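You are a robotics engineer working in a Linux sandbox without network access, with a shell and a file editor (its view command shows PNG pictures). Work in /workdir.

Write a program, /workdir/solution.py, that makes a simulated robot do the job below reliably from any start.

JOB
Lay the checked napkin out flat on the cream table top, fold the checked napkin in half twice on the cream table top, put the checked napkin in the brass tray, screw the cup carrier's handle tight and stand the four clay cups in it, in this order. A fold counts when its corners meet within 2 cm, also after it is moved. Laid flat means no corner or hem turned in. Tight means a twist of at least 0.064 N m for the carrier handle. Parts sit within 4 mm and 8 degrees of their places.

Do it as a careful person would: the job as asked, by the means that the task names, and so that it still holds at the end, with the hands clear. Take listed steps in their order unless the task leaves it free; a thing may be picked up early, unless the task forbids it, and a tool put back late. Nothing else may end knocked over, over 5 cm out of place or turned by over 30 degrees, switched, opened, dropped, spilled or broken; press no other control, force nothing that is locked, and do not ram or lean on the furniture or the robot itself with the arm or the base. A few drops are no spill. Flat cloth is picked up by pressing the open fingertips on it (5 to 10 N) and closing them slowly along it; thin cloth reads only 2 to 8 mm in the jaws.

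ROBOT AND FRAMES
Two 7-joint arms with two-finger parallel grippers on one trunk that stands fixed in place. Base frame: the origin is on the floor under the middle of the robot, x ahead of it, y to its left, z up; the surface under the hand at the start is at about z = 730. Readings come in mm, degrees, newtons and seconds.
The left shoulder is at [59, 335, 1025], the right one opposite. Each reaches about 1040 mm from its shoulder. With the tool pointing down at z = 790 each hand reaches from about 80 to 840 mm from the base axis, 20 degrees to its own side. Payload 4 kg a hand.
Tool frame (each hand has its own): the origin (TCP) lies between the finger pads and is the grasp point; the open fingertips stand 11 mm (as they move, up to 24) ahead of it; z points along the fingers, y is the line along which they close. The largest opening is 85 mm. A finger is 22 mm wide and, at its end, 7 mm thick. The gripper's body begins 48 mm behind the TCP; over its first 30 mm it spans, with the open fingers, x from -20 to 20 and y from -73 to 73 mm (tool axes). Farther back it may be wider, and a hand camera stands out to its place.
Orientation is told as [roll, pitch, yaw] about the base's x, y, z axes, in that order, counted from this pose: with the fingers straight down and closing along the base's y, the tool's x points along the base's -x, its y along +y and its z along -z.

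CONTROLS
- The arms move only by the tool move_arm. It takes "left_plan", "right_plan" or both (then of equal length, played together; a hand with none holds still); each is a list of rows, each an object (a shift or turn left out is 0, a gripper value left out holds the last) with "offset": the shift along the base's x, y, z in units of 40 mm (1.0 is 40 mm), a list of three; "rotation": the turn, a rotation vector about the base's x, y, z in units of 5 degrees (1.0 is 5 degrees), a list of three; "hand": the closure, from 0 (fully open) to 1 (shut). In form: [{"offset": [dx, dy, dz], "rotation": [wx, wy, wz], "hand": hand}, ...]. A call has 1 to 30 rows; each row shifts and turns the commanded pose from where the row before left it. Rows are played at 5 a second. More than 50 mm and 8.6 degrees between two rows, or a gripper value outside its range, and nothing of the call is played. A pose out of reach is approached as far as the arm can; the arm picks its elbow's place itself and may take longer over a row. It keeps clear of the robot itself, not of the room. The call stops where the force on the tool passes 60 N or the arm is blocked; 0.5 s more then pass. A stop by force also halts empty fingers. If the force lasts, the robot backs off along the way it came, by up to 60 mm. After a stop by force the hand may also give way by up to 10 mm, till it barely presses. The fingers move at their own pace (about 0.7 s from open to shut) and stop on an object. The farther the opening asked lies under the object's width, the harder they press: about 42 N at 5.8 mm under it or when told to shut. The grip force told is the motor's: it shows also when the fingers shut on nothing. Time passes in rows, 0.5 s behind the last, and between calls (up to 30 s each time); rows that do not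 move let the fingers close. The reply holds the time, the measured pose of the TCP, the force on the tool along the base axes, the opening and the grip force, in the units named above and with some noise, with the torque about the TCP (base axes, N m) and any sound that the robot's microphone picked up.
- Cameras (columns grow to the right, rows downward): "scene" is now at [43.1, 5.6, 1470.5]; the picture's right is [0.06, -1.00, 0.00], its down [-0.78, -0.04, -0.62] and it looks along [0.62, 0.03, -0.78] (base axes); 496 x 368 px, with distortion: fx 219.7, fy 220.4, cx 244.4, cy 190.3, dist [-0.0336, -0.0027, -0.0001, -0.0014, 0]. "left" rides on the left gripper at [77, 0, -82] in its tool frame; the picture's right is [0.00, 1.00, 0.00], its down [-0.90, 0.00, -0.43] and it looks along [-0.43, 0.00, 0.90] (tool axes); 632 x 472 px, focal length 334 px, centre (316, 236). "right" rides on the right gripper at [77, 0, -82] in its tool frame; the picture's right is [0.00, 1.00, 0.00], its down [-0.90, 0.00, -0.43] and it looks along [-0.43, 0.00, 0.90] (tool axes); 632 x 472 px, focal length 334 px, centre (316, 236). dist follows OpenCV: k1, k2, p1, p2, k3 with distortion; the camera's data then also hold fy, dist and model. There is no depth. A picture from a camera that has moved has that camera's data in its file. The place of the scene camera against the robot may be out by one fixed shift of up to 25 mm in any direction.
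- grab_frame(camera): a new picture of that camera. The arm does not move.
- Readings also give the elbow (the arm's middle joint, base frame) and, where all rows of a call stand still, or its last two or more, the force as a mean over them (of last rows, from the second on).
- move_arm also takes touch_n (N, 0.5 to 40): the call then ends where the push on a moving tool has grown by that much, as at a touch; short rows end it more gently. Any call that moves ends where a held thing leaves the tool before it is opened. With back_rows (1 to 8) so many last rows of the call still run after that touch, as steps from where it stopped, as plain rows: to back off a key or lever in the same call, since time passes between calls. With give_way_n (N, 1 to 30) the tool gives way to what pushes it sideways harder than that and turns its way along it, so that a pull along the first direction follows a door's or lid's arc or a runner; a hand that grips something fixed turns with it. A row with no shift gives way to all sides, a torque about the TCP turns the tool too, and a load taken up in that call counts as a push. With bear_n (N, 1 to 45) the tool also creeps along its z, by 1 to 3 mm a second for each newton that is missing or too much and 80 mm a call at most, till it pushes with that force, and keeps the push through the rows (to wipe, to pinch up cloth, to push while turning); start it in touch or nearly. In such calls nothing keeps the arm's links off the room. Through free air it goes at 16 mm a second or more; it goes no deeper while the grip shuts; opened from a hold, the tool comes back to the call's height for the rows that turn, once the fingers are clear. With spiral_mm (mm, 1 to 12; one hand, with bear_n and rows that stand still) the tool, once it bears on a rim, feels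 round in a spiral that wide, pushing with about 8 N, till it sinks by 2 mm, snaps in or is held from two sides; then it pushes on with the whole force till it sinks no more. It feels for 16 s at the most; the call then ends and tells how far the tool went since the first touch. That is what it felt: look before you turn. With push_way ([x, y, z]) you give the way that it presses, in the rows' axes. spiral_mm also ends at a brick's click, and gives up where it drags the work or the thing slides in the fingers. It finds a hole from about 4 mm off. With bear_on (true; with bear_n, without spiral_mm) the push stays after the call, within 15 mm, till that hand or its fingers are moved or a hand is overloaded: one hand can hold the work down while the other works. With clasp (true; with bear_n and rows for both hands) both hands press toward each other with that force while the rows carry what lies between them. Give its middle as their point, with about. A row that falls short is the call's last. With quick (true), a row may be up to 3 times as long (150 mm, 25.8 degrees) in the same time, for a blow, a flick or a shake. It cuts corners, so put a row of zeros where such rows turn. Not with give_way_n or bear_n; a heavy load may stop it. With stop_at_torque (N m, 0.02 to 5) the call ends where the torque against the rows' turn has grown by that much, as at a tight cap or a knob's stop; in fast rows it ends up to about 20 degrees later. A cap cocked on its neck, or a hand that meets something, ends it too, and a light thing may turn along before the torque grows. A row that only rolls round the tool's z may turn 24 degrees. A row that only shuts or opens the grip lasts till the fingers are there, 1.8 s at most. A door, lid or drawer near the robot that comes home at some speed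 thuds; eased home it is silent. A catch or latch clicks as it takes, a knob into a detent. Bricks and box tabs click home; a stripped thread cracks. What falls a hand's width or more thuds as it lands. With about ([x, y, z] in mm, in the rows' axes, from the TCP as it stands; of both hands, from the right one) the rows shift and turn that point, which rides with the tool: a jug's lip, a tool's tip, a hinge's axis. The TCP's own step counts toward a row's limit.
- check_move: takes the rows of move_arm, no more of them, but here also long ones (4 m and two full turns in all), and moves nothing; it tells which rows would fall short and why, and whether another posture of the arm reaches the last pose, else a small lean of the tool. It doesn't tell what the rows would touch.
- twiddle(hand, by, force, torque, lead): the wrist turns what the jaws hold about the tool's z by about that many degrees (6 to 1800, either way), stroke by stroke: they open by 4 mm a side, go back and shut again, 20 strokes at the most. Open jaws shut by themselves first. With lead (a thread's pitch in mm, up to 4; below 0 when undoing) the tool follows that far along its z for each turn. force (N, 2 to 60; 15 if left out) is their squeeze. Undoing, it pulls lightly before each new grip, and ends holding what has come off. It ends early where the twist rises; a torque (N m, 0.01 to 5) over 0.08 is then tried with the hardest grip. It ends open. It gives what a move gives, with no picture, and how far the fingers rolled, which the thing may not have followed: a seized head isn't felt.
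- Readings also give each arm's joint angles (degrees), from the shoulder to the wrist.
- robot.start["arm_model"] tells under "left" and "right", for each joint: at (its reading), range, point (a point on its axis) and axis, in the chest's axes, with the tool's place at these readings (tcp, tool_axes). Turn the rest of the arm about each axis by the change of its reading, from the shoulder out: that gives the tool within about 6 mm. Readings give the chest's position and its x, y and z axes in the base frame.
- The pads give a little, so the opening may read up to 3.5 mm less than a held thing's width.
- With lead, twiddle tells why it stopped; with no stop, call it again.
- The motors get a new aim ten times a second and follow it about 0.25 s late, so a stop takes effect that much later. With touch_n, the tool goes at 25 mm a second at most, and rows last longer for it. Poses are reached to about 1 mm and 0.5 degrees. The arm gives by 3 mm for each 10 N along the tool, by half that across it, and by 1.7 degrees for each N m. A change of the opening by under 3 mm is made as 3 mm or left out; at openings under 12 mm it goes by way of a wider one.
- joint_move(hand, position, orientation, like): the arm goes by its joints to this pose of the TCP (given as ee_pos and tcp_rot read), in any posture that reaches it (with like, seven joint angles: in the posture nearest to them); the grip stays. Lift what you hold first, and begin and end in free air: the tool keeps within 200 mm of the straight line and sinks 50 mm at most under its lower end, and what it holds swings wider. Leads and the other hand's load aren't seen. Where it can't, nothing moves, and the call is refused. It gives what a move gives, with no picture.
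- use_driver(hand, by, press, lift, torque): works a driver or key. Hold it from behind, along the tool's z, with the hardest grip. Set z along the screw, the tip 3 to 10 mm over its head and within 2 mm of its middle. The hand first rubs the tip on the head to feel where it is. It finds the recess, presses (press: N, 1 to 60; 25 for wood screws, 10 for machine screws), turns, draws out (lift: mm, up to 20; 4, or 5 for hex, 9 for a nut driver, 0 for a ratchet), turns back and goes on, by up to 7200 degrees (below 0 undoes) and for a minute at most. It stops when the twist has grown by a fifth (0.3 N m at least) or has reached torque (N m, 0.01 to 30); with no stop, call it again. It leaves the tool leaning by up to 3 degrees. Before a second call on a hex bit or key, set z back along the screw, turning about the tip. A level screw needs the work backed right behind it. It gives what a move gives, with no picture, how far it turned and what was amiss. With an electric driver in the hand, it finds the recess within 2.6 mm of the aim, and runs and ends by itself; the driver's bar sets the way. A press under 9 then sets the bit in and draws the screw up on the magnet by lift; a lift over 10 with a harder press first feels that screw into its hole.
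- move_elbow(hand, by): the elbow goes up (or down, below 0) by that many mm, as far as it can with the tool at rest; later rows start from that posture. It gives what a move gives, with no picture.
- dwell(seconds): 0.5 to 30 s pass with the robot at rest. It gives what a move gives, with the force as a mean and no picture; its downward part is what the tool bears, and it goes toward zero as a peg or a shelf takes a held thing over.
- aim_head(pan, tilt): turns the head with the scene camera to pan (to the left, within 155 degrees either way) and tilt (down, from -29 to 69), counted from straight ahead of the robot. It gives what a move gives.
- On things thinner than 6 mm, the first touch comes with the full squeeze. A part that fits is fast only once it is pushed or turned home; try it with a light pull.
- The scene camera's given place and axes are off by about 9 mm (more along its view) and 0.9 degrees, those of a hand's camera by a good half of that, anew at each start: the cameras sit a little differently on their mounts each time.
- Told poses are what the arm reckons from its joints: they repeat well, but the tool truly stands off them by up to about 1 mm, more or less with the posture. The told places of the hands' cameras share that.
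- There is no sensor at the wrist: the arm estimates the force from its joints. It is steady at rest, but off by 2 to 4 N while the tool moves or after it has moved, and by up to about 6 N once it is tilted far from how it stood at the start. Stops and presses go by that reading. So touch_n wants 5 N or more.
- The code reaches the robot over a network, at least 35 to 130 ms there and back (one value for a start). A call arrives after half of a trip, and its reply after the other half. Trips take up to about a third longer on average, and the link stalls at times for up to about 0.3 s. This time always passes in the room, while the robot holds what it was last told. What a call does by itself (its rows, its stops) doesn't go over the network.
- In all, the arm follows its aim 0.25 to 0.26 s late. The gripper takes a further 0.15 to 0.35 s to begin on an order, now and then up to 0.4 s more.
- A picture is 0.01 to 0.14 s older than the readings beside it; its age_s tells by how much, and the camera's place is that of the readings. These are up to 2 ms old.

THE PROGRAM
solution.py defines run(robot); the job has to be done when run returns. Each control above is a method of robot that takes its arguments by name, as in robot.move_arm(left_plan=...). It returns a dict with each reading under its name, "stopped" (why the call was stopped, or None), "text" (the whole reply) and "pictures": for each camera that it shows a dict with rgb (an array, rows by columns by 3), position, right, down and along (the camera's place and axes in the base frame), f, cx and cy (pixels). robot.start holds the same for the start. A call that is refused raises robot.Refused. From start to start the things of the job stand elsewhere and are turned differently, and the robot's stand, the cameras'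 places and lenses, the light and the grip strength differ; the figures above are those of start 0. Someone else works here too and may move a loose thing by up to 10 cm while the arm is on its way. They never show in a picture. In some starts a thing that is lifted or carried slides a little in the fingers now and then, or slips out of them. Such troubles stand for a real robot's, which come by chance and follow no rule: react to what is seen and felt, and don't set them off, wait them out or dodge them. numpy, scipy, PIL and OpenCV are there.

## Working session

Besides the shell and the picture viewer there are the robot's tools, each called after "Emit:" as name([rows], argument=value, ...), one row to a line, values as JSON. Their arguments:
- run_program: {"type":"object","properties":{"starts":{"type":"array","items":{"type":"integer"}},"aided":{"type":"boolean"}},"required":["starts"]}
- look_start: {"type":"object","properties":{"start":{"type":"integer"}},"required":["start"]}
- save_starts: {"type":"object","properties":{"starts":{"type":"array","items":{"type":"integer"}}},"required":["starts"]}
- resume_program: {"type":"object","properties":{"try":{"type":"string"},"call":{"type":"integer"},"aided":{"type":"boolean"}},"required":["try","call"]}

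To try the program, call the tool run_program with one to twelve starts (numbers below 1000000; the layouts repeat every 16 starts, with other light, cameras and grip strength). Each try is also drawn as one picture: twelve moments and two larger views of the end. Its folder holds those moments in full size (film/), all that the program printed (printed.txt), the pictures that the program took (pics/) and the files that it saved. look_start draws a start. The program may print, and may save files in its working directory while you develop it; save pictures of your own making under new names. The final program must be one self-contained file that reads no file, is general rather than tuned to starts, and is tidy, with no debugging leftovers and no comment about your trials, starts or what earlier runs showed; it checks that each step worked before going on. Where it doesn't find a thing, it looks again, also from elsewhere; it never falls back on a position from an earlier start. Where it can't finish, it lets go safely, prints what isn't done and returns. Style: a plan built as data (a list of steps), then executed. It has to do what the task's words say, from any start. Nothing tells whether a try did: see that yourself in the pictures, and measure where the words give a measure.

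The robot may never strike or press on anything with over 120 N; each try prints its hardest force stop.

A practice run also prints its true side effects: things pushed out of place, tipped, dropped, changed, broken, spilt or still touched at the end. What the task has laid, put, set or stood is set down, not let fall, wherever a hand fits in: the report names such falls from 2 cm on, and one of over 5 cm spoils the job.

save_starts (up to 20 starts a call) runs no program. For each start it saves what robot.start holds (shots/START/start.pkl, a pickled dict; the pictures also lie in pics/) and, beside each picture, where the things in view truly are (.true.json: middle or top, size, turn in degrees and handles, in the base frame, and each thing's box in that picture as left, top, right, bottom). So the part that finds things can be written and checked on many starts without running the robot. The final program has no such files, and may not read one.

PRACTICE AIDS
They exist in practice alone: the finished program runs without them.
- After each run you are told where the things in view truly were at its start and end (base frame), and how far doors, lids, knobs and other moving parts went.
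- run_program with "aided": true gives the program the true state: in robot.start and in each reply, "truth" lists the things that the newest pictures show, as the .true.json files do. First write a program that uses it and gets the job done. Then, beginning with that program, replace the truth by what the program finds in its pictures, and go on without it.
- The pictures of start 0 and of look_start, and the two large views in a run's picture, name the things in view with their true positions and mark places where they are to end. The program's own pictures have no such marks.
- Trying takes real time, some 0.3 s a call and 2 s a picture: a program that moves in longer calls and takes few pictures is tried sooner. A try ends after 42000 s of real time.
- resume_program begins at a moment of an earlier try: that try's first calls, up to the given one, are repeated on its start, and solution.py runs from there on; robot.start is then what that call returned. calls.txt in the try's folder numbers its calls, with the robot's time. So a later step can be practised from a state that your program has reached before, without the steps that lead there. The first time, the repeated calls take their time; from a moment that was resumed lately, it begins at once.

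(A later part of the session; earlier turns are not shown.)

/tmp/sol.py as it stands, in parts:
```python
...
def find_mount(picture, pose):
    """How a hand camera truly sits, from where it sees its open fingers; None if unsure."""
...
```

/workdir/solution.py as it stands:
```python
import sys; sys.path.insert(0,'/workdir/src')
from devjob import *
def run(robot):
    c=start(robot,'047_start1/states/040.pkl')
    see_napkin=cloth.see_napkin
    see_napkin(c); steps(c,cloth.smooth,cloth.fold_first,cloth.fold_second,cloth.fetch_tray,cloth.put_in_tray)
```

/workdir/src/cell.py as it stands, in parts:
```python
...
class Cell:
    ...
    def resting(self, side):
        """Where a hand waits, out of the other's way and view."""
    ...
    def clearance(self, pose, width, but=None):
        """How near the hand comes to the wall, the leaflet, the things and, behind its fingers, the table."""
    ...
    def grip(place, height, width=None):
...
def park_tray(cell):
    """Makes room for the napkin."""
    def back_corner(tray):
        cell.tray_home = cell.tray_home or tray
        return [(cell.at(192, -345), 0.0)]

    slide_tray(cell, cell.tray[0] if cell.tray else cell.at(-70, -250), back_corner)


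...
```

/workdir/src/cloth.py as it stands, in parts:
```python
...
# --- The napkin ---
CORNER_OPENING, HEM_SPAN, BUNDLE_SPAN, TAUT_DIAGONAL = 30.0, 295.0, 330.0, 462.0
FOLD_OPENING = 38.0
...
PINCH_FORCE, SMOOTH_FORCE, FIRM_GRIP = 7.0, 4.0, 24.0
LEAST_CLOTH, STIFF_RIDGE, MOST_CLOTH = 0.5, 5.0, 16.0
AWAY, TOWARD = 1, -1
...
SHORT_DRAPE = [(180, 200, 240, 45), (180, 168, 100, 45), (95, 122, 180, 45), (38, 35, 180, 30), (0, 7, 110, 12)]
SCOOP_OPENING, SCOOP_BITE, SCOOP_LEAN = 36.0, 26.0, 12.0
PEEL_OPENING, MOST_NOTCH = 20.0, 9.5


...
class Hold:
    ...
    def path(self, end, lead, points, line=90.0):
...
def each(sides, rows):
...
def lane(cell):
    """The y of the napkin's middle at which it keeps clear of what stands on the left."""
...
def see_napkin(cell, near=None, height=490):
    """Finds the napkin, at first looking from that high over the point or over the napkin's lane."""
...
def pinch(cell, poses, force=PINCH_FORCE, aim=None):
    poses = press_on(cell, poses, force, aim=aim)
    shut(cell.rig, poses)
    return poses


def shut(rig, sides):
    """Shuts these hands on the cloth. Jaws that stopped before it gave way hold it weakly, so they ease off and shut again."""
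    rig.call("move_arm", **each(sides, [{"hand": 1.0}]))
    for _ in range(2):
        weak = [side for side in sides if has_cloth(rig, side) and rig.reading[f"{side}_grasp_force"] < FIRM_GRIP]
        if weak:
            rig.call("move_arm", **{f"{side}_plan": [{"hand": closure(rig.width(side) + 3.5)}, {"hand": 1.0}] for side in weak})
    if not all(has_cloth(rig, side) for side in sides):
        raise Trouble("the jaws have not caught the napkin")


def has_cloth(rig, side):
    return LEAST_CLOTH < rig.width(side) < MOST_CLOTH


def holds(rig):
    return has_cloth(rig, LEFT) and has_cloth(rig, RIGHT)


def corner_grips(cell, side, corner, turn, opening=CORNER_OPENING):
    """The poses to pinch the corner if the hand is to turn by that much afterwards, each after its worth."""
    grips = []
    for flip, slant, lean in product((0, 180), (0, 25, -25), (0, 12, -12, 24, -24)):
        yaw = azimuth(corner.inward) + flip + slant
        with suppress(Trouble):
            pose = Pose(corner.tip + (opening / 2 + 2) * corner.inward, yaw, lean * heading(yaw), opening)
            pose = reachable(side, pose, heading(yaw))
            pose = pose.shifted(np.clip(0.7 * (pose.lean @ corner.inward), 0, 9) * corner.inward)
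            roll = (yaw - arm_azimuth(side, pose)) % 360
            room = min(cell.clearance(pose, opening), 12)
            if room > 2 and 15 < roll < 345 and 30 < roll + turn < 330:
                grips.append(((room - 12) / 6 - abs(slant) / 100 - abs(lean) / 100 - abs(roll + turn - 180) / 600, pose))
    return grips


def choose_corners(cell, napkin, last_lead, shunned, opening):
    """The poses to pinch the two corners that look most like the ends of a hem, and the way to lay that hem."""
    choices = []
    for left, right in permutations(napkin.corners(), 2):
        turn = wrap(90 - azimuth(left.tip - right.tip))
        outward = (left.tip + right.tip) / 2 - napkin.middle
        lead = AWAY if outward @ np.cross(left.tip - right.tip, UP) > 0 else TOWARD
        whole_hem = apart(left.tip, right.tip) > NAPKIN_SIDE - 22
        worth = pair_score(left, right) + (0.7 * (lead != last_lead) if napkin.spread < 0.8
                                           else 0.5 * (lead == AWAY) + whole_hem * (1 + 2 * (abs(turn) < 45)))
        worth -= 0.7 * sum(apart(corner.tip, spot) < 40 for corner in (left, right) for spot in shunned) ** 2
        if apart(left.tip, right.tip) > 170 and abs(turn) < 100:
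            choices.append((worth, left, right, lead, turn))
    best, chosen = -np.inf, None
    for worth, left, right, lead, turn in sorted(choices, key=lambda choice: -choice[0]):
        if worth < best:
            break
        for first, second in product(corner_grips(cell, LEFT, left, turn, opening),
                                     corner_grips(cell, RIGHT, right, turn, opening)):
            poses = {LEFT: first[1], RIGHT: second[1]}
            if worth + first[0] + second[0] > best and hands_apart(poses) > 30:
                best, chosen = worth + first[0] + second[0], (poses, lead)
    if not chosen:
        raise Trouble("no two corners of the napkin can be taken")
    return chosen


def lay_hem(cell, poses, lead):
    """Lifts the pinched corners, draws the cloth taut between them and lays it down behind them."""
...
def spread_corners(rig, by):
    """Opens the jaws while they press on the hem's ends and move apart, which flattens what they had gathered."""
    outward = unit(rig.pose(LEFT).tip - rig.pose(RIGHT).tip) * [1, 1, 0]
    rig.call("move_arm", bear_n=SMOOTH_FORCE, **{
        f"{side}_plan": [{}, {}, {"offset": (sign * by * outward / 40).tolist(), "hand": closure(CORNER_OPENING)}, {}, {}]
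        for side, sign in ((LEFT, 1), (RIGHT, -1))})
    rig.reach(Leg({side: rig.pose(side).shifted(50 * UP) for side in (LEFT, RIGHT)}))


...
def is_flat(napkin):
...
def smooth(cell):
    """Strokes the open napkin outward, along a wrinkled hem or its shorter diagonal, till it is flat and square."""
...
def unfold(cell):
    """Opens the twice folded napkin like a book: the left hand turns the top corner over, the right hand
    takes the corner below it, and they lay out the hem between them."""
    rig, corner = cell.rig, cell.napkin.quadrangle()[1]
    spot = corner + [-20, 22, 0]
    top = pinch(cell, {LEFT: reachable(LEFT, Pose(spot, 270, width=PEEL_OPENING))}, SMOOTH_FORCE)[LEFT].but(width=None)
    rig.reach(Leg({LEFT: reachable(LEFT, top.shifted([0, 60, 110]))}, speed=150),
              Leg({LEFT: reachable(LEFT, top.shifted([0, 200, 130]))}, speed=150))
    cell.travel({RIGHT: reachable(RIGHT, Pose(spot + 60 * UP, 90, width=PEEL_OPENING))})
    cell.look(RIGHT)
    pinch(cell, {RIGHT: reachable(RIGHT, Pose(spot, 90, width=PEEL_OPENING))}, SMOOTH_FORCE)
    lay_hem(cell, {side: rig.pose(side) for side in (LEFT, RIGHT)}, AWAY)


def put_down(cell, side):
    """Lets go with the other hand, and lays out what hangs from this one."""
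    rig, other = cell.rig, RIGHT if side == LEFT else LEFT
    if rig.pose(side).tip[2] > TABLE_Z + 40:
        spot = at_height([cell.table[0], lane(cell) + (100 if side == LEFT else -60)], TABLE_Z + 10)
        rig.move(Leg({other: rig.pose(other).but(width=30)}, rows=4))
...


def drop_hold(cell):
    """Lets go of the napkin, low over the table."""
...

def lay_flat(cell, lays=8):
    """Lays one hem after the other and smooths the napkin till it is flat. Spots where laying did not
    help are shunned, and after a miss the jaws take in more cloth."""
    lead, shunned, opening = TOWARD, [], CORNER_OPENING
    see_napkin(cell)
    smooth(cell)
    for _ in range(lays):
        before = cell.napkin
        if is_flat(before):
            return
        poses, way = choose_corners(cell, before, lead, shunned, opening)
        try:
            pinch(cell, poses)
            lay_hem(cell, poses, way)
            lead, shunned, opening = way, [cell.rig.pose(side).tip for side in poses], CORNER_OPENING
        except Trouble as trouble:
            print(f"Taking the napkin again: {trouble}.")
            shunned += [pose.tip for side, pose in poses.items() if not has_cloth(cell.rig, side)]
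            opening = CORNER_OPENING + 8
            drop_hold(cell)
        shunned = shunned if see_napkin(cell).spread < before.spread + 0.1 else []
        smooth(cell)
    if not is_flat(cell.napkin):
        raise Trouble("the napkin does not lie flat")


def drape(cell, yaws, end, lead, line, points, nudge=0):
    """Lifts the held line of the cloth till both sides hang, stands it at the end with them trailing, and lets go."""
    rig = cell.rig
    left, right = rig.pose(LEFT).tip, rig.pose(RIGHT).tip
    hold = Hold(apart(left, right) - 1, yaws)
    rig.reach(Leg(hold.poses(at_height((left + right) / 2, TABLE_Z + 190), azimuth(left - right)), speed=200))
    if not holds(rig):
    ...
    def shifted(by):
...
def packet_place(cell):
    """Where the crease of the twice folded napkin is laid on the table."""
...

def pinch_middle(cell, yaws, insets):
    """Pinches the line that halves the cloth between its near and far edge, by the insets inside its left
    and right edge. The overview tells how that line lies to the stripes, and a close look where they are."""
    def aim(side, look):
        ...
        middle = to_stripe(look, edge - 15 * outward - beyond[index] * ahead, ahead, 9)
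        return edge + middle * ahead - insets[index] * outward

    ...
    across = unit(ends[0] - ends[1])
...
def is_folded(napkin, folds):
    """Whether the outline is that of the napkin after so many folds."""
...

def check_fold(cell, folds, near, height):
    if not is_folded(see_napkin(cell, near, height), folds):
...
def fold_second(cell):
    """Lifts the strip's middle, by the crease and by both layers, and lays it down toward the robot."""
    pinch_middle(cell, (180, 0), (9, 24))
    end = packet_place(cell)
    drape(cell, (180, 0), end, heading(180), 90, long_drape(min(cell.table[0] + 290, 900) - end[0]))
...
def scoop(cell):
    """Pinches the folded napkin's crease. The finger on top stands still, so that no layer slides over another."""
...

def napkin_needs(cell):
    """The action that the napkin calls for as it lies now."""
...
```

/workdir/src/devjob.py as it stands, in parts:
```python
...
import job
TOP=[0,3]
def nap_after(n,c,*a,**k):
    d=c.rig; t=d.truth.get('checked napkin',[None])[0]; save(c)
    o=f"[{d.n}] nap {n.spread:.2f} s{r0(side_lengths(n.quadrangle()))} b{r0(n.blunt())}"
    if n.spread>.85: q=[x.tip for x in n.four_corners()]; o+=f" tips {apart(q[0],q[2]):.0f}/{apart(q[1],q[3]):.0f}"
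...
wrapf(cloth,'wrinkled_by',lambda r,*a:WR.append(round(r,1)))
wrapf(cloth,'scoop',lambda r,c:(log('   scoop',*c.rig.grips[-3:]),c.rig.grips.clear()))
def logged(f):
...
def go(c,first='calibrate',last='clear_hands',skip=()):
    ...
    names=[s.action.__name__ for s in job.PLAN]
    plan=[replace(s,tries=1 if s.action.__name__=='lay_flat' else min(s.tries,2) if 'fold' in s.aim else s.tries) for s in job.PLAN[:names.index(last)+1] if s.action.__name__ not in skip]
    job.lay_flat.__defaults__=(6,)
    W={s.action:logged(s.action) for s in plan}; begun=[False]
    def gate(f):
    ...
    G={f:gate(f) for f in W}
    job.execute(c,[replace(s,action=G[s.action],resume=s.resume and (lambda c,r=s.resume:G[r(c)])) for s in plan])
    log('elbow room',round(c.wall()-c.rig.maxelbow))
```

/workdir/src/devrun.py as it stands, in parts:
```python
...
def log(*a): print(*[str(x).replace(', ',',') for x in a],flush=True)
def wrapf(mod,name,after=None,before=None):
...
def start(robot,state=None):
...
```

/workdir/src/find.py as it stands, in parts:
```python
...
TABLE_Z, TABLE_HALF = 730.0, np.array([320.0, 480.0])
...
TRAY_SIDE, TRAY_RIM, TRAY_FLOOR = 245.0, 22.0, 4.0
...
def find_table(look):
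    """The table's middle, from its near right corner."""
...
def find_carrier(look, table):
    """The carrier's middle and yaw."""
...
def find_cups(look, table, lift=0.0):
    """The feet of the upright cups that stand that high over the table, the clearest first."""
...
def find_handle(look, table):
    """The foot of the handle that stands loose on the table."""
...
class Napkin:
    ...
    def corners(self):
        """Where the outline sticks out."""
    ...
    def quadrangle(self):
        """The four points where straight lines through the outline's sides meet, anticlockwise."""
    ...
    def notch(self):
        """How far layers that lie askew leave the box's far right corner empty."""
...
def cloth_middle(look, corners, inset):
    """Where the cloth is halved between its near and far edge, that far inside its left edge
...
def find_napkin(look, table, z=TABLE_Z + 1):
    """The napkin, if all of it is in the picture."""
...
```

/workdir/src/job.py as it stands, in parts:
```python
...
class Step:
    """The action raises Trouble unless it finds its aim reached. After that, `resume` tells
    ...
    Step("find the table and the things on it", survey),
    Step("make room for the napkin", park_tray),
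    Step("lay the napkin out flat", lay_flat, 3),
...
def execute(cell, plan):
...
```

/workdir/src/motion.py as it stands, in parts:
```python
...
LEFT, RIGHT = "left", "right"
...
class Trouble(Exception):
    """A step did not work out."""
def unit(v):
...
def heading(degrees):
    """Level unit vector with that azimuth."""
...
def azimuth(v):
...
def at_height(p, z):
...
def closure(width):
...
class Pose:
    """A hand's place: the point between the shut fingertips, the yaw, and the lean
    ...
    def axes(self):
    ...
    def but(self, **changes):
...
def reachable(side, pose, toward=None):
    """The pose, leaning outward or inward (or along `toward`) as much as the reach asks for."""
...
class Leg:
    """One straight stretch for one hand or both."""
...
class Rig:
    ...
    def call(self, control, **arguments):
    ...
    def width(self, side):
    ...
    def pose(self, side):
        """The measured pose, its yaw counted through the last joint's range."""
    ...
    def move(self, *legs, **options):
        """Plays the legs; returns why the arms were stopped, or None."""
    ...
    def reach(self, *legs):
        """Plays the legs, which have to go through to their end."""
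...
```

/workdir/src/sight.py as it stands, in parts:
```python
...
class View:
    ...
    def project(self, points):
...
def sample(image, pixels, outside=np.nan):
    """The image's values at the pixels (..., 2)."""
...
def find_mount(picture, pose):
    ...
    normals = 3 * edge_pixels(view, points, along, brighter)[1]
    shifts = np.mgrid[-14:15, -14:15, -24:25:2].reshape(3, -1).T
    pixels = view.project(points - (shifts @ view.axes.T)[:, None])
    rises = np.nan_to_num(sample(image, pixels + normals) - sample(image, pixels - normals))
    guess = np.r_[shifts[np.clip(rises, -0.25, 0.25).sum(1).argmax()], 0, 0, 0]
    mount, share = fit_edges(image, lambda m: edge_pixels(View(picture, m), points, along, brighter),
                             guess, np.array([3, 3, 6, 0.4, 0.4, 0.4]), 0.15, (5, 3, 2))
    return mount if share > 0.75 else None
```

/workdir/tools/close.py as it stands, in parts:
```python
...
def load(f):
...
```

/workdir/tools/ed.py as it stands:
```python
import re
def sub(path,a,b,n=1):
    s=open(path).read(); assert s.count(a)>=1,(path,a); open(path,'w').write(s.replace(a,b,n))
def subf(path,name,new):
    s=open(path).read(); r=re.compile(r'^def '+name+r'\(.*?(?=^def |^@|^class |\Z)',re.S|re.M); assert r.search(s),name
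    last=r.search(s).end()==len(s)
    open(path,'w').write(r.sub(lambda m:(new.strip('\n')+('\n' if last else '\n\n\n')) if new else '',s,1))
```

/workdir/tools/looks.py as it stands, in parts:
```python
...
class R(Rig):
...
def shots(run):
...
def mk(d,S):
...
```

```bash
cd /workdir && cat > tools/shear.py <<'E'
import sys,glob; sys.path.insert(0,'/workdir/tools')
from looks import *
np.set_printoptions(precision=0,suppress=True,linewidth=200)
for run in sorted(glob.glob('/workdir/runs/0[4-9]*')):
    if int(run.split('/')[-1][:3])<int(sys.argv[1]): continue
    strip=None; top=None
    for f,d,t,S in shots(run):
        k=np.array(t['own_corners']); r=R(d['reading'])
        if r.width(d['cam'])<80 or d['cam']!='right': continue
        g=sorted(np.linalg.norm(a-b) for a,b in combinations(k,2))
        if t['lies_open']>.9: top=np.argsort(k[:,0])[2:].tolist()
        if g[1]<40 and g[-1]>300:
            L=mk(d,S); n=find_napkin(L,S['table'],732)
            if n and n.whole and is_folded(n,1):
                q=n.quadrangle(); ends=[cloth_middle(L,q,i) for i in (17,-17)]
                far=np.argsort(k[:,0])[2:]; near=np.argsort(k[:,0])[:2]
                axis=azimuth(k[far].mean(0)-k[near].mean(0)); 
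                strip=dict(row=azimuth(ends[0]-ends[1])-90-axis,crease=azimuth(q[2]-q[3])-axis,fe=azimuth(q[2]-q[1])-90-axis,ne=azimuth(q[3]-q[0])-90-axis,far=far,near=near,k=k,n=f[-13:-10])
        elif strip and g[-1]<60:
            L=mk(d,S); n=find_napkin(L,S['table'],732)
            if not n: continue
            q=n.quadrangle(); right=unit(q[1]-q[2]+q[0]-q[3]); a=np.cross(UP,right); m=k.mean(0); sgn=1 if (m-n.middle)@a>0 else -1
            srt=lambda p:sorted(p,key=lambda i:strip['k'][i,2])
            o=srt(strip['near'])[::-1]+srt(strip['far'])
            P=np.c_[(k-m)@a*sgn,(k-m)@right][o]
            print(run[-14:].split('/')[-1].ljust(13),strip['n'],*[f"{x} {strip[x]:5.1f}" for x in('row','crease','fe','ne')],f"| dy {P[2:,1].mean()-P[:2,1].mean():5.1f} dx {P[2:,0].mean()-P[:2,0].mean():5.1f} sgn{sgn:2d} gap {g[-1]:.0f}",P.round().astype(int).tolist())
            strip=None
E
python3 tools/shear.py 41 2>&1 | sed 's/, /,/g'
```

```text
043_start16   022 row  -0.5 crease   0.2 fe   3.2 ne  -0.7 | dy  -5.5 dx   6.0 sgn-1 gap 27 [[2,0],[-8,5],[13,-12],[-7,6]]
045_start16   001 row   0.9 crease  -0.3 fe   0.6 ne   1.1 | dy  10.3 dx -14.0 sgn 1 gap 39 [[-10,0],[24,-10],[-12,6],[-2,4]]
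048_start16   001 row   0.9 crease  -0.3 fe   0.6 ne   1.1 | dy -21.5 dx  18.3 sgn-1 gap 30 [[-12,8],[-6,13],[11,-11],[7,-11]]
051_start16   001 row   0.9 crease  -0.3 fe   0.6 ne   1.1 | dy   1.4 dx  -6.0 sgn-1 gap 23 [[0,-2],[6,0],[7,-6],[-13,7]]
052_start16   001 row   0.9 crease  -0.3 fe   0.6 ne   1.1 | dy   2.9 dx  -6.5 sgn-1 gap 22 [[0,-3],[7,0],[6,-4],[-12,7]]
053_start16   001 row   0.9 crease  -0.3 fe   0.6 ne   1.1 | dy   3.9 dx  -8.6 sgn-1 gap 24 [[0,-3],[8,-1],[5,-4],[-14,8]]
054_start16   001 row   0.9 crease  -0.3 fe   0.6 ne   1.1 | dy -16.0 dx  14.8 sgn-1 gap 29 [[-14,10],[-1,6],[8,-7],[6,-9]]
055_start16   001 row   0.9 crease  -0.3 fe   0.6 ne   1.1 | dy  14.3 dx  -5.1 sgn-1 gap 22 [[2,-12],[3,-2],[-3,9],[-2,6]]
056_start1    012 row   1.2 crease   0.7 fe   1.9 ne  -2.1 | dy  -3.5 dx   1.6 sgn-1 gap 12 [[-5,0],[3,3],[2,-3],[-1,-1]]
057_start130  062 row  -0.4 crease   0.2 fe   0.5 ne   0.8 | dy  30.7 dx -29.4 sgn-1 gap 52 [[12,-24],[18,-7],[-28,10],[-1,20]]
057_start130  166 row  -0.9 crease   0.3 fe   0.6 ne   0.5 | dy  -4.0 dx   1.5 sgn-1 gap 23 [[3,-9],[-4,13],[3,-4],[-1,0]]
058_start1    012 row   1.3 crease   1.3 fe   0.9 ne  -1.7 | dy   2.6 dx   2.4 sgn-1 gap 21 [[-1,-12],[-2,9],[-2,8],[4,-6]]
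065_start1    001 row   1.3 crease   1.4 fe   0.9 ne  -1.6 | dy -13.4 dx   8.1 sgn-1 gap 21 [[-8,2],[0,12],[6,-4],[2,-9]]
067_start1    001 row   0.9 crease   1.2 fe   0.9 ne  -0.8 | dy  -0.5 dx  -3.0 sgn-1 gap 17 [[0,-8],[3,9],[2,4],[-5,-4]]
068_start1    001 row   1.3 crease   1.4 fe   0.9 ne  -1.6 | dy -14.4 dx  14.6 sgn-1 gap 28 [[-11,1],[-3,14],[7,-2],[8,-12]]
069_start202  080 row   2.2 crease   1.0 fe   1.5 ne  -1.7 | dy   7.6 dx -15.2 sgn-1 gap 22 [[3,-5],[12,-2],[-7,0],[-8,7]]
069_start217  068 row   0.8 crease  -0.6 fe   0.7 ne   0.6 | dy   5.5 dx  -7.5 sgn-1 gap 23 [[2,-12],[6,7],[-4,9],[-3,-3]]
070_start300  062 row   2.2 crease  -1.9 fe   1.3 ne  -1.6 | dy  -9.9 dx   2.8 sgn-1 gap 19 [[-7,5],[4,5],[-1,1],[4,-11]]
070_start307  068 row   1.7 crease  -0.3 fe   1.9 ne  -1.8 | dy   3.2 dx  -6.2 sgn-1 gap 18 [[-1,0],[8,-3],[3,-2],[-9,5]]
070_start312  089 row   0.3 crease  -0.8 fe   0.8 ne  -2.5 | dy -15.8 dx  10.8 sgn-1 gap 28 [[-10,9],[0,6],[3,-12],[8,-3]]
070_start325  070 row   0.2 crease   0.3 fe   1.2 ne  -1.7 | dy -10.9 dx   4.4 sgn-1 gap 25 [[-7,9],[3,2],[2,-12],[2,2]]
084_start1    022 row   0.5 crease  -0.3 fe   0.7 ne   0.2 | dy   0.4 dx   5.0 sgn 1 gap 17 [[-7,-7],[2,6],[2,6],[3,-6]]
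085_start402  059 row   0.4 crease  -0.2 fe   1.6 ne  -0.9 | dy  10.1 dx  19.0 sgn 1 gap 41 [[-29,-3],[10,-7],[8,2],[11,8]]
085_start406  082 row  -0.3 crease  -0.6 fe   0.2 ne  -1.0 | dy  -4.6 dx  10.0 sgn 1 gap 17 [[-6,2],[-4,2],[5,-9],[5,4]]
085_start408  083 row   0.9 crease   0.8 fe   0.1 ne  -0.9 | dy  10.5 dx  -1.7 sgn 1 gap 21 [[-9,-1],[10,-9],[1,4],[-3,7]]
086_start1    046 row   0.6 crease  -0.4 fe   1.0 ne  -0.6 | dy   7.9 dx   7.6 sgn 1 gap 17 [[-6,-4],[-1,-4],[2,3],[6,5]]
```

```bash
cd /workdir && cat > /tmp/q.py <<'E'
import sys,glob; sys.path.insert(0,'/workdir/tools')
from looks import *
np.set_printoptions(precision=1,suppress=True,linewidth=200)
for run,lo,hi in (('086_start1',34,60),('085_start406',70,96),('085_start408',70,97),('085_start402',40,81)):
  print(run)
  for f,d,t,S in shots('/workdir/runs/'+run):
    n=int(f.split('/')[-1][:3])
    if lo<=n<=hi:
        r=R(d['reading']); k=np.array(t['own_corners'])-S['table']
        print(' ',f.split('/')[-1][:-4].ljust(9),'L',(r.pose(LEFT).tip-S['table']).round(1),'R',(r.pose(RIGHT).tip-S['table']).round(1),f'w{r.width(LEFT):.0f}',k.round().astype(int).tolist())
E
python3 /tmp/q.py | sed 's/, /,/g'; python3 tools/shots.py 3 520 086_start1:46,48,49,54,57,60
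```

```text
086_start1
  034_right L [-170.2  259.9  289.2] R [-152.1 -115.3  370. ] w85 [[35,57,1],[-300,50,3],[-292,-284,4],[38,-279,3]]
  036_right L [-132.    38.1   59.7] R [-127.1 -271.1   59.1] w38 [[35,57,1],[-300,50,3],[-292,-284,4],[38,-279,3]]
  037_left  L [-132.    38.1   59.7] R [-127.1 -271.1   59.1] w38 [[35,57,1],[-300,50,3],[-292,-284,4],[38,-279,3]]
  046_right L [-169.4  259.1  291.4] R [-174.3  -93.5  370.9] w85 [[44,-162,6],[43,-160,3],[-294,-155,4],[-292,-158,8]]
  048_right L [-124.9   -9.3   60.3] R [-125.1 -138.    59.4] w39 [[44,-162,6],[43,-160,3],[-294,-155,4],[-292,-158,8]]
  049_left  L [-124.9   -9.3   60.3] R [-125.1 -138.    59.4] w39 [[44,-162,6],[43,-160,3],[-294,-155,4],[-292,-158,8]]
  054_right L [-124.3  -15.     2.2] R [-125.7 -137.9    2.4] w2 [[27,-160,5],[26,-158,2],[-275,-148,4],[-271,-151,8]]
  057_right L [-234.3  -51.3    7.2] R [-235.  -172.9    7.4] w2 [[-84,-198,9],[-88,-196,5],[-92,-188,2],[-96,-189,1]]
  060_right L [-170.4  259.9  290.9] R [-204.1 -112.1  219.2] w85 [[-84,-198,9],[-88,-196,5],[-91,-189,2],[-96,-189,1]]
085_start406
  070_right L [-169.9  260.4  289.5] R [-152.  -115.3  369.8] w85 [[28,68,5],[-301,64,7],[-304,-268,5],[30,-267,1]]
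  072_right L [-138.5   53.4   59.9] R [-137.3 -257.4   59.6] w38 [[28,68,5],[-301,64,7],[-304,-268,5],[30,-267,1]]
  073_left  L [-138.5   53.4   59.9] R [-137.3 -257.4   59.6] w38 [[28,68,5],[-301,64,7],[-304,-268,5],[30,-267,1]]
  082_right L [-170.9  259.8  290.1] R [-174.7  -93.5  369.3] w85 [[44,-160,13],[43,-152,8],[-292,-155,1],[-291,-159,4]]
  084_right L [-123.3   -5.3   59.8] R [-123.6 -135.5   59.8] w38 [[44,-160,13],[43,-152,8],[-292,-155,1],[-291,-159,4]]
  085_left  L [-123.3   -5.3   59.8] R [-123.6 -135.5   59.8] w38 [[44,-160,13],[43,-152,8],[-292,-155,1],[-291,-159,4]]
  090_right L [-124.6   -9.8    2.1] R [-124.7 -138.1    2.3] w2 [[27,-159,12],[26,-151,8],[-275,-154,1],[-274,-158,4]]
  093_right L [-23.4 -48.7   7.8] R [ -24.  -176.1    7.6] w2 [[127,-202,9],[128,-189,8],[119,-200,5],[117,-200,1]]
  096_right L [-170.7  261.   289.6] R [   7.8 -113.4  219.3] w85 [[128,-202,10],[128,-189,8],[119,-200,5],[117,-200,1]]
085_start408
  071_right L [-170.   260.3  290.4] R [-211.3  -65.6  399.3] w85 [[-294,-281,3],[-294,54,7],[34,56,1],[40,-272,1]]
  073_right L [-130.4   44.7   59.8] R [-126.8 -264.3   59.8] w38 [[-294,-281,3],[-294,54,7],[34,56,1],[40,-272,1]]
  074_left  L [-130.4   44.7   59.8] R [-126.8 -264.3   59.8] w38 [[-294,-281,3],[-294,54,7],[34,56,1],[40,-272,1]]
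  083_right L [-170.   259.6  289.8] R [-173.8  -93.5  369.2] w85 [[-293,-159,2],[45,-159,4],[42,-162,5],[-288,-160,3]]
  085_right L [-121.5   -6.4   59.4] R [-121.2 -136.5   58.7] w39 [[-293,-159,2],[45,-159,4],[42,-162,5],[-288,-160,3]]
  086_left  L [-121.5   -6.4   59.4] R [-121.2 -136.5   58.7] w39 [[-293,-159,2],[45,-159,4],[42,-162,5],[-288,-160,3]]
  091_right L [-122.6  -18.     2.3] R [-120.7 -138.8    2.8] w2 [[-278,-157,2],[30,-158,4],[27,-161,5],[-271,-160,3]]
  094_right L [-25.8 -51.9   7.8] R [ -26.2 -171.7    8.2] w2 [[133,-183,2],[124,-197,6],[120,-199,6],[114,-191,2]]
  097_right L [-170.9  260.4  288.1] R [   5.1 -111.6  220.2] w85 [[133,-183,3],[124,-196,6],[120,-199,5],[114,-191,2]]
085_start402
  041_right L [-271.6   29.3   59.8] R [   9.6 -253.3   60.2] w30 [[33,58,7],[-294,52,7],[-294,-276,6],[34,-276,1]]
  047_right L [-169.6  260.4  290.3] R [-151.  -115.8  370. ] w85 [[35,58,6],[-296,53,7],[-294,-276,6],[37,-277,1]]
  049_right L [-133.1   41.6   59.5] R [-131.5 -266.7   59.5] w38 [[35,58,6],[-296,53,7],[-294,-276,6],[37,-277,1]]
  050_left  L [-133.1   41.6   59.5] R [-131.5 -266.7   59.5] w38 [[35,58,6],[-296,53,7],[-294,-276,6],[37,-277,1]]
  059_right L [-169.1  258.9  290.6] R [-174.8  -94.4  370.8] w85 [[47,-161,10],[47,-160,2],[-290,-158,1],[-288,-160,3]]
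  061_right L [-122.6  -11.1   58.8] R [-121.9 -140.7   59. ] w38 [[47,-161,10],[47,-160,2],[-290,-158,1],[-288,-160,3]]
  062_left  L [-122.6  -11.1   58.8] R [-121.9 -140.7   59. ] w38 [[47,-161,10],[47,-160,2],[-290,-158,1],[-288,-160,3]]
  067_right L [-120.5  -20.5    2.1] R [-120.7 -141.5    2.3] w2 [[31,-164,10],[31,-162,2],[-272,-158,1],[-270,-160,3]]
  070_right L [-40.6 -51.7   7.8] R [ -39.6 -170.9    8. ] w2 [[110,-189,5],[108,-183,1],[108,-174,1],[71,-179,1]]
  073_right L [-169.3  260.   290.4] R [  -8.9 -112.7  221.3] w85 [[115,-187,6],[112,-181,1],[113,-172,2],[75,-178,1]]
  075_right L [-169.3  260.   290.5] R [ 104.2 -344.9  341.3] w85 [[115,-187,6],[112,-181,1],[113,-172,2],[75,-178,1]]
  077_right L [-169.3  260.   290.4] R [  72.8 -348.7   71.1] w85 [[115,-187,6],[112,-181,1],[113,-172,2],[75,-178,1]]
  081_right L [-170.2  259.7  290.3] R [ -26.9 -108.7  219.3] w85 [[115,-187,6],[112,-181,1],[113,-172,2],[75,-178,1]]
```

View /workdir/viz/a.png

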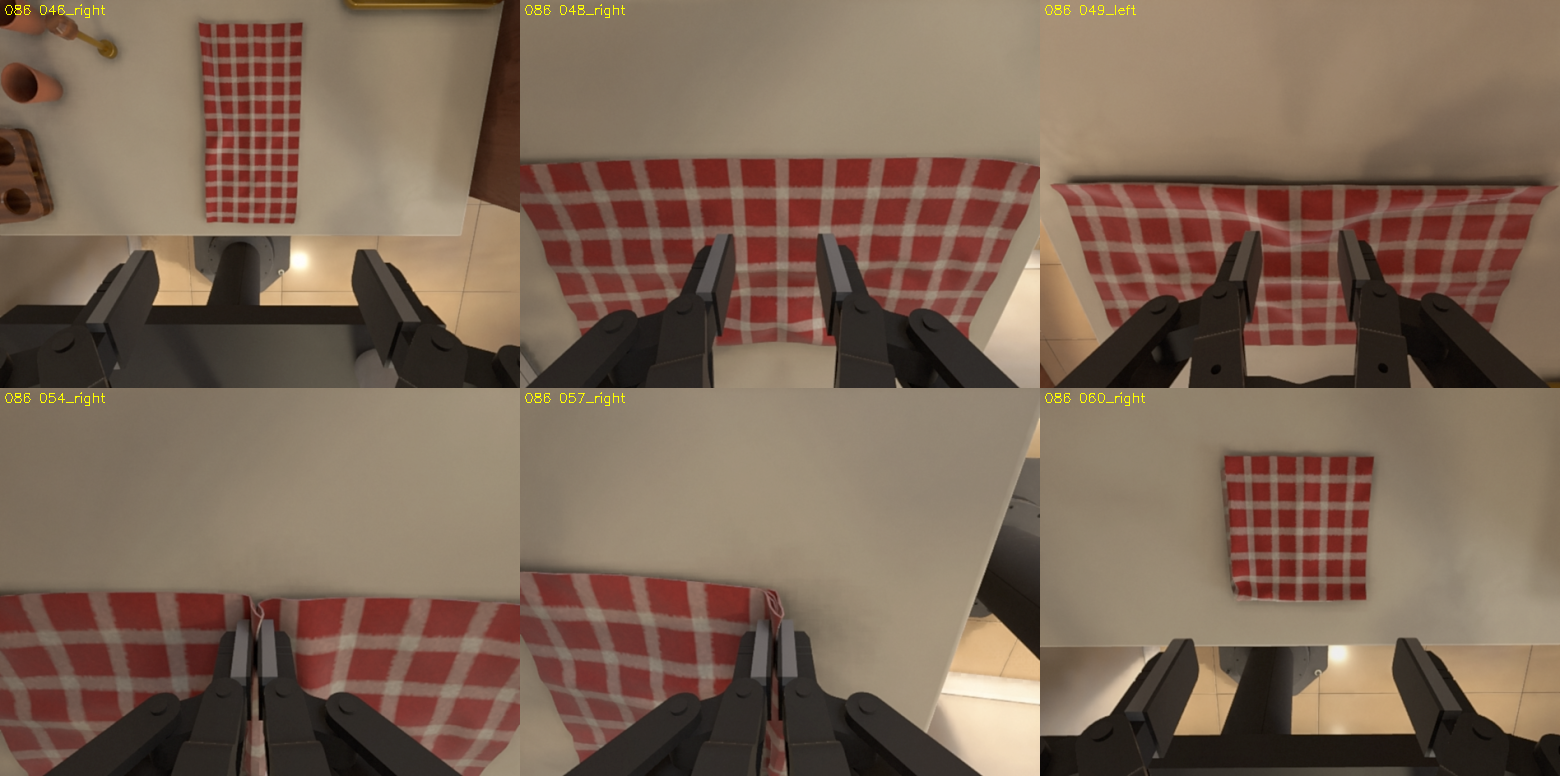

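```bash
cd /workdir && ls runs/086_start1 runs/086_start1/pics | head -40; cat runs/086_start1/pics/$(ls runs/086_start1/pics | grep json | tail -1); nproc; free -g | head -2
```

```text
runs/086_start1:
calls.txt
film
film.png
mounts.pkl
pics
printed.txt
shots
solution.py
state.pkl
states

runs/086_start1/pics:
055_right.json
055_right.png
057_right.json
057_right.png
060_right.json
060_right.png
067_right.json
067_right.png
069_right.json
069_right.png
077_right.json
077_right.png
079_right.json
079_right.png
086_right.json
086_right.png
089_right.json
089_right.png
096_right.json
096_right.png
098_right.json
098_right.png
099_left.json
099_left.png
110_right.json
110_right.png
113_right.json
{"position": [785.6, -135.0, 1072.6], "right": [-0.0022, -1.0, 0.0043], "down": [-0.9755, 0.0031, 0.22], "along": [-0.22, -0.0037, -0.9755], "f": 333.7, "cx": 316.0, "cy": 236.0, "age_s": 0.045}2
               total        used        free      shared  buff/cache   available
Mem:               3           0           2           0           1           3
```

```bash
cd /workdir/runs && for r in $(ls -d *start96 *start97 *start98 *start99 *start10[0-3] 085* 070*); do a=$(stat -c %Y $r/solution.py); f=$(ls -tr $r/shots 2>/dev/null| head -1); b=$(stat -c %Y $r/shots/$f); l=$(ls -t $r/shots 2>/dev/null| head -1); c=$(stat -c %Y $r/shots/$l); echo $r $(date -u -d @$a +%T) $(date -u -d @$b +%T) $(date -u -d @$c +%T); done; ps aux --sort=-rss | head -5 | cut -c1-160
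```

```text
025_start100 03:33:21 03:33:38 03:34:16
025_start101 03:33:21 03:33:37 03:34:14
025_start102 03:33:21 03:33:43 03:34:23
025_start103 03:33:20 03:33:35 03:34:11
025_start96 03:33:20 03:33:41 03:34:19
025_start97 03:33:20 03:33:36 03:34:12
025_start98 03:33:50 03:34:08 03:34:49
025_start99 03:33:48 03:34:09 03:34:50
070_start300 19:07:22 19:08:17 19:38:49
070_start307 19:07:25 19:08:23 19:42:01
070_start312 19:07:25 19:08:19 19:51:34
070_start325 19:07:22 19:08:18 19:41:25
085_start402 02:36:12 02:36:48 03:33:57
085_start406 02:36:12 02:36:54 03:40:19
085_start408 02:36:12 02:36:48 03:40:30
085_start413 02:36:12 02:36:52 03:35:15
USER       PID %CPU %MEM    VSZ   RSS TTY      STAT START   TIME COMMAND
root         1  0.2  0.3  67708 14500 ?        S<Ll Dec28   3:42 /process_api --firecracker-init --addr 0.0.0.0:2024 --max-ws-buffer-size 32768 --block-local-co
agent      445  0.0  0.1   6000  5000 ?        Ss   Dec28   0:00 bash /dev/fd/3
agent    14155  0.0  0.1   7112  4228 ?        R    05:44   0:00 ps aux --sort=-rss
```

```bash
cd /workdir && cat > /tmp/m.py <<'E'
import sys,resource,time; sys.path.insert(0,'/workdir/tools')
from looks import *
import carrier
def rss(t): print(t,resource.getrusage(0).ru_maxrss//1024,'MB',round(time.process_time(),1))
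rss('import')
f,d,t,S=next(x for x in shots('/workdir/runs/085_start406') if x[1]['cam']=='right' and int(x[0][-13:-10])>10); L=mk(d,S); rss('look')
find_napkin(L,S['table']); rss('napkin')
import pickle,glob
d=pickle.load(open(sorted(glob.glob('/workdir/runs/085_start406/shots/*left*'))[0],'rb')); L=mk(d,S)
find_carrier(L,S['table']); rss('carrier'); find_cups(L,S['table']); rss('cups'); find_handle(L,S['table']); rss('handle'); find_table(L); rss('table')
r=R(d['reading']); find_mount(d['pic'],r.pose(LEFT)); rss('mount')
E
python3 /tmp/m.py; free -m; df -h /workdir | tail -1
```

```text
import 90 MB 0.6
look 117 MB 0.7
napkin 187 MB 0.8
carrier 187 MB 1.0
cups 187 MB 1.1
handle 187 MB 1.2
table 197 MB 1.3
mount 350 MB 1.7
               total        used        free      shared  buff/cache   available
Mem:            3984         404        3066          13         741        3580
Swap:              0           0           0
/dev/vda        252G  3.9G   78G   5% /
```

```bash
cd /workdir && cat > /tmp/e.py <<'E'
import sys; sys.path.insert(0,'/workdir/tools')
from ed import *
P='/workdir/src/cloth.py'; F='/workdir/src/find.py'; J='/workdir/src/job.py'; S='/workdir/src/sight.py'; C='/workdir/src/cell.py'
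sub(S,'''    shifts = np.mgrid[-14:15, -14:15, -24:25:2].reshape(3, -1).T
    pixels = view.project(points - (shifts @ view.axes.T)[:, None])
    rises = np.nan_to_num(sample(image, pixels + normals) - sample(image, pixels - normals))
    guess = np.r_[shifts[np.clip(rises, -0.25, 0.25).sum(1).argmax()], 0, 0, 0]
''','''    shifts = np.mgrid[-14:15, -14:15, -24:25:2].reshape(3, -1).T
    scores = []
    for some in np.array_split(shifts, 10):
        pixels = view.project(points - (some @ view.axes.T)[:, None])
        rises = np.nan_to_num(sample(image, pixels + normals) - sample(image, pixels - normals))
        scores.extend(np.clip(rises, -0.25, 0.25).sum(1))
    guess = np.r_[shifts[np.argmax(scores)], 0, 0, 0]
''')
subf(P,'shut','''
def shut(rig, sides):
    """Shuts these hands on the cloth. Jaws that stopped before it gave way hold it weakly, so they ease off and shut again."""
    rig.call("move_arm", **each(sides, [{"hand": 1.0}]))
    for ease in (3.5, 3.5, 8, 12):
        weak = [side for side in sides if has_cloth(rig, side)
                and (rig.reading[f"{side}_grasp_force"] < FIRM_GRIP or rig.width(side) > STIFF_RIDGE)]
        if weak:
            rig.call("move_arm", **{f"{side}_plan": [{"hand": closure(rig.width(side) + ease)}, {"hand": 1.0}] for side in weak})
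    if not all(has_cloth(rig, side) for side in sides):
        raise Trouble("the jaws have not caught the napkin")


def hold_all_layers(rig):
    """Jaws that stay apart have the outer layer alone."""
    if max(rig.width(LEFT), rig.width(RIGHT)) > STIFF_RIDGE:
        raise Trouble("the jaws do not close on all its layers")
''')
sub(P,'''    shut(cell.rig, poses)


def put_in_tray''','''    shut(cell.rig, poses)
    hold_all_layers(cell.rig)


def put_in_tray''')
sub(P,'''def pinch_middle(cell, yaws, insets):
    """Pinches the line that halves the cloth between its near and far edge, by the insets inside its left
    and right edge. The overview tells how that line lies to the stripes, and a close look where they are."""''',
'''def pinch_middle(cell, yaws, insets, allowances=(0, 0)):
    """Pinches the line that halves the cloth between its near and far edge: left and right by the insets inside
    the edges, and by the allowances beyond it. The overview tells how that line lies to the stripes, and a
    close look where they are."""''')
sub(P,'return edge + middle * ahead - insets','return edge + (middle + allowances[index]) * ahead - insets')
sub(P,'''    pinch_middle(cell, (180, 0), (9, 24))
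''','''    pinch_middle(cell, (180, 0), (9, 24), (2, 1))
    hold_all_layers(cell.rig)
''')
sub(P,'''CORNER_OPENING, HEM_SPAN, BUNDLE_SPAN, TAUT_DIAGONAL = 30.0, 295.0, 330.0, 462.0''','''HEM_SPAN, BUNDLE_SPAN, TAUT_DIAGONAL = 295.0, 330.0, 462.0''')
sub(P,'''PEEL_OPENING, MOST_NOTCH = 20.0, 9.5
''','''MOST_NOTCH = 12.0


@dataclass(frozen=True)
class Bite:
    """How a corner is pinched: the opening, how far inside the corner, and the push on the table."""
    opening: float
    inset: float
    force: float


CORNER_BITE, WIDE_BITE, TOP_LAYER_BITE = Bite(30, 17, PINCH_FORCE), Bite(38, 21, PINCH_FORCE), Bite(20, 30, SMOOTH_FORCE)
''')
sub(P,'def corner_grips(cell, side, corner, turn, opening=CORNER_OPENING):','def corner_grips(cell, side, corner, turn, bite=CORNER_BITE):')
sub(P,'Pose(corner.tip + (opening / 2 + 2) * corner.inward, yaw, lean * heading(yaw), opening)','Pose(corner.tip + bite.inset * corner.inward, yaw, lean * heading(yaw), bite.opening)')
sub(P,'cell.clearance(pose, opening), 12)','cell.clearance(pose, bite.opening), 12)')
sub(P,'last_lead, shunned, opening):','last_lead, shunned, bite):')
sub(P,'turn, opening)','turn, bite)',2)
sub(P,'closure(CORNER_OPENING)','closure(CORNER_BITE.opening)')
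sub(P,'width=PEEL_OPENING','width=TOP_LAYER_BITE.opening',3)
subf(P,'lay_flat','''
def lay_flat(cell, lays=8):
    """Lays one hem after the other and smooths the napkin till it is flat. Spots where laying did not help are
    shunned. After a miss the jaws take in more cloth, and where layers stay together they take the top one alone."""
    lead, shunned, bite, in_vain = TOWARD, [], CORNER_BITE, 0
    cell.folds = 0
    if is_folded(see_napkin(cell), 2):
        unfold(cell)
        see_napkin(cell)
    smooth(cell)
    for _ in range(lays):
        before = cell.napkin
        if is_flat(before):
            return
        poses, way = choose_corners(cell, before, lead, shunned, bite)
        try:
            pinch(cell, poses, bite.force)
            lay_hem(cell, poses, way)
            lead, shunned, bite = way, [cell.rig.pose(side).tip for side in poses], CORNER_BITE
        except Trouble as trouble:
            print(f"Taking the napkin again: {trouble}.")
            shunned += [pose.tip for side, pose in poses.items() if not has_cloth(cell.rig, side)]
            bite = WIDE_BITE
            drop_hold(cell)
        if see_napkin(cell).spread > before.spread + 0.1:
            shunned, in_vain = [], 0
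        elif before.spread < 0.6 and (in_vain := in_vain + 1) % 2 == 0:
            bite = TOP_LAYER_BITE
        smooth(cell)
    if not is_flat(cell.napkin):
        raise Trouble("the napkin does not lie flat")
''')
subf(P,'check_fold','''
def corners_meet(napkin, folds):
    return is_folded(napkin, folds) and (folds == 1 or napkin.notch() < MOST_NOTCH)


def check_fold(cell, folds, near, height):
    if not corners_meet(see_napkin(cell, near, height), folds):
        raise Trouble("its corners do not meet")
    cell.folds = folds
''')
subf(P,'napkin_needs','''
def touches_tray(cell):
    middle, yaw = cell.tray
    return np.abs((cell.napkin.outline - middle) @ np.c_[heading(yaw), heading(yaw + 90)]).max(1).min() < TRAY_SIDE / 2


def take_out(cell):
    """Brings the napkin from the tray onto the table."""
    if is_folded(cell.napkin, 2):
        scoop(cell)
        drape(cell, (180, 0), packet_place(cell), heading(180), 90, SHORT_DRAPE)
    else:
        grips = [(worth - pose.tip[0] / 100, pose) for corner in cell.napkin.corners()
                 for worth, pose in corner_grips(cell, RIGHT, corner, 0, WIDE_BITE)]
        pose = pinch(cell, {RIGHT: max(grips, key=lambda grip: grip[0])[1]})[RIGHT]
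        cell.rig.reach(Leg({RIGHT: reachable(RIGHT, pose.but(width=None).shifted([-120, 0, 330]))}))
        put_down(cell, RIGHT, TOWARD)
        drop_hold(cell)
    see_napkin(cell)
    if touches_tray(cell):
        raise Trouble("the napkin still lies on the tray")


def make_room(cell):
    if cell.napkin and touches_tray(cell):
        take_out(cell)
    park_tray(cell)


def napkin_needs(cell):
    """The action that the napkin calls for as it lies now."""
    napkin = see_napkin(cell, cell.napkin.middle)
    if cell.folds and corners_meet(napkin, cell.folds) and not touches_tray(cell):
        return fold_second if cell.folds == 1 else fetch_tray
    return make_room
''')
subf(P,'put_down','''
def put_down(cell, side, lead=AWAY):
    """Lets go with the other hand, and lays out what hangs from this one."""
    rig, other = cell.rig, RIGHT if side == LEFT else LEFT
    if rig.pose(side).tip[2] > TABLE_Z + 40:
        x = cell.table[0] if lead == AWAY else max(cell.table[0] - 290, 330)
        spot = at_height([x, lane(cell) + (100 if side == LEFT else -60)], TABLE_Z + 10)
        rig.move(Leg({other: rig.pose(other).but(width=30)}, rows=4))
        rig.move(Leg({other: cell.resting(other), side: reachable(side, Pose(spot + [-250 * lead, 0, 250], 180))}),
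                 Leg({side: reachable(side, Pose(spot, 180))}, speed=180))
''')
sub(J,'Step("make room for the napkin", park_tray),','Step("make room for the napkin", make_room, 4, lambda cell: cell.napkin and napkin_needs(cell) or make_room),')
sub(C,'''    """Makes room for the napkin."""
''','')
D='/workdir/src/devjob.py'
sub(D,"    o=f\"[{d.n}] nap","    if time.time()-d.t0>LIMIT[0]: raise SystemError('dev time limit')\n    o=f\"[{d.n}] nap")
sub(D,'TOP=[0,3]','TOP=[0,3]; LIMIT=[5400]')
sub(D,"plan=[replace(s,tries=1 if s.action.__name__=='lay_flat' else min(s.tries,2) if 'fold' in s.aim else s.tries) for s in","plan=[s for s in")
sub(D,"    job.lay_flat.__defaults__=(6,)\n","")
sub(D,"    job.execute(c,[replace(s,action=G[s.action],resume=s.resume and (lambda c,r=s.resume:G[r(c)])) for s in plan])\n","""    try: job.execute(c,[replace(s,action=G[s.action],resume=s.resume and (lambda c,r=s.resume:G[r(c)])) for s in plan])
    except SystemError as e: log(e)
""")
sub(D,"wrapf(cloth,'scoop',lambda r,c:(log('   scoop',*c.rig.grips[-3:]),c.rig.grips.clear()))","def scoop_after(r,c): log('   scoop',*c.rig.grips[-5:]); c.rig.grips.clear()\nscoop_after.always=1\nwrapf(cloth,'scoop',scoop_after)")
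E
python3 /tmp/e.py; python3 /tmp/m.py | tail -1; python3 -c "
import sys; sys.path.insert(0,'src'); import devjob"; python3 -m pyflakes --version 2>/dev/null; grep -n "OPENING" src/cloth.py | cut -c1-140
```

```text
mount 197 MB 1.5
5:FOLD_OPENING = 38.0
15:SCOOP_OPENING, SCOOP_BITE, SCOOP_LEAN = 36.0, 26.0, 12.0
357:    pinch(cell, hold.poses((ends[0] + ends[1] + (insets[1] - insets[0]) * across) / 2, azimuth(across), FOLD_OPENING), aim=aim)
404:    middle = (left + right) / 2 + 8 * heading(line) + (SCOOP_BITE - SCOOP_OPENING / 2) * inward
405:    poses = Hold(apart(left, right) - 34, (180, 0)).poses(middle, line, SCOOP_OPENING, SCOOP_LEAN * inward)
407:    widths, step = np.linspace(SCOOP_OPENING, 14, 7, retstep=True)
```

```bash
cd /workdir && python3 - <<'E'
import sys; sys.path.insert(0,'/workdir/tools')
from ed import *
P='/workdir/src/cloth.py'
sub(P,'''> STIFF_RIDGE:
        raise Trouble("the jaws do not''','''> STIFF_RIDGE:
        spread_corners(rig, 0)
        raise Trouble("the jaws do not''')
E
cat > solution.py <<'E'
import sys; sys.path.insert(0,'/workdir/src')
from devjob import *
def run(robot):
    go(start(robot),last='return_tray')
E
```

```text
(no output)
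```

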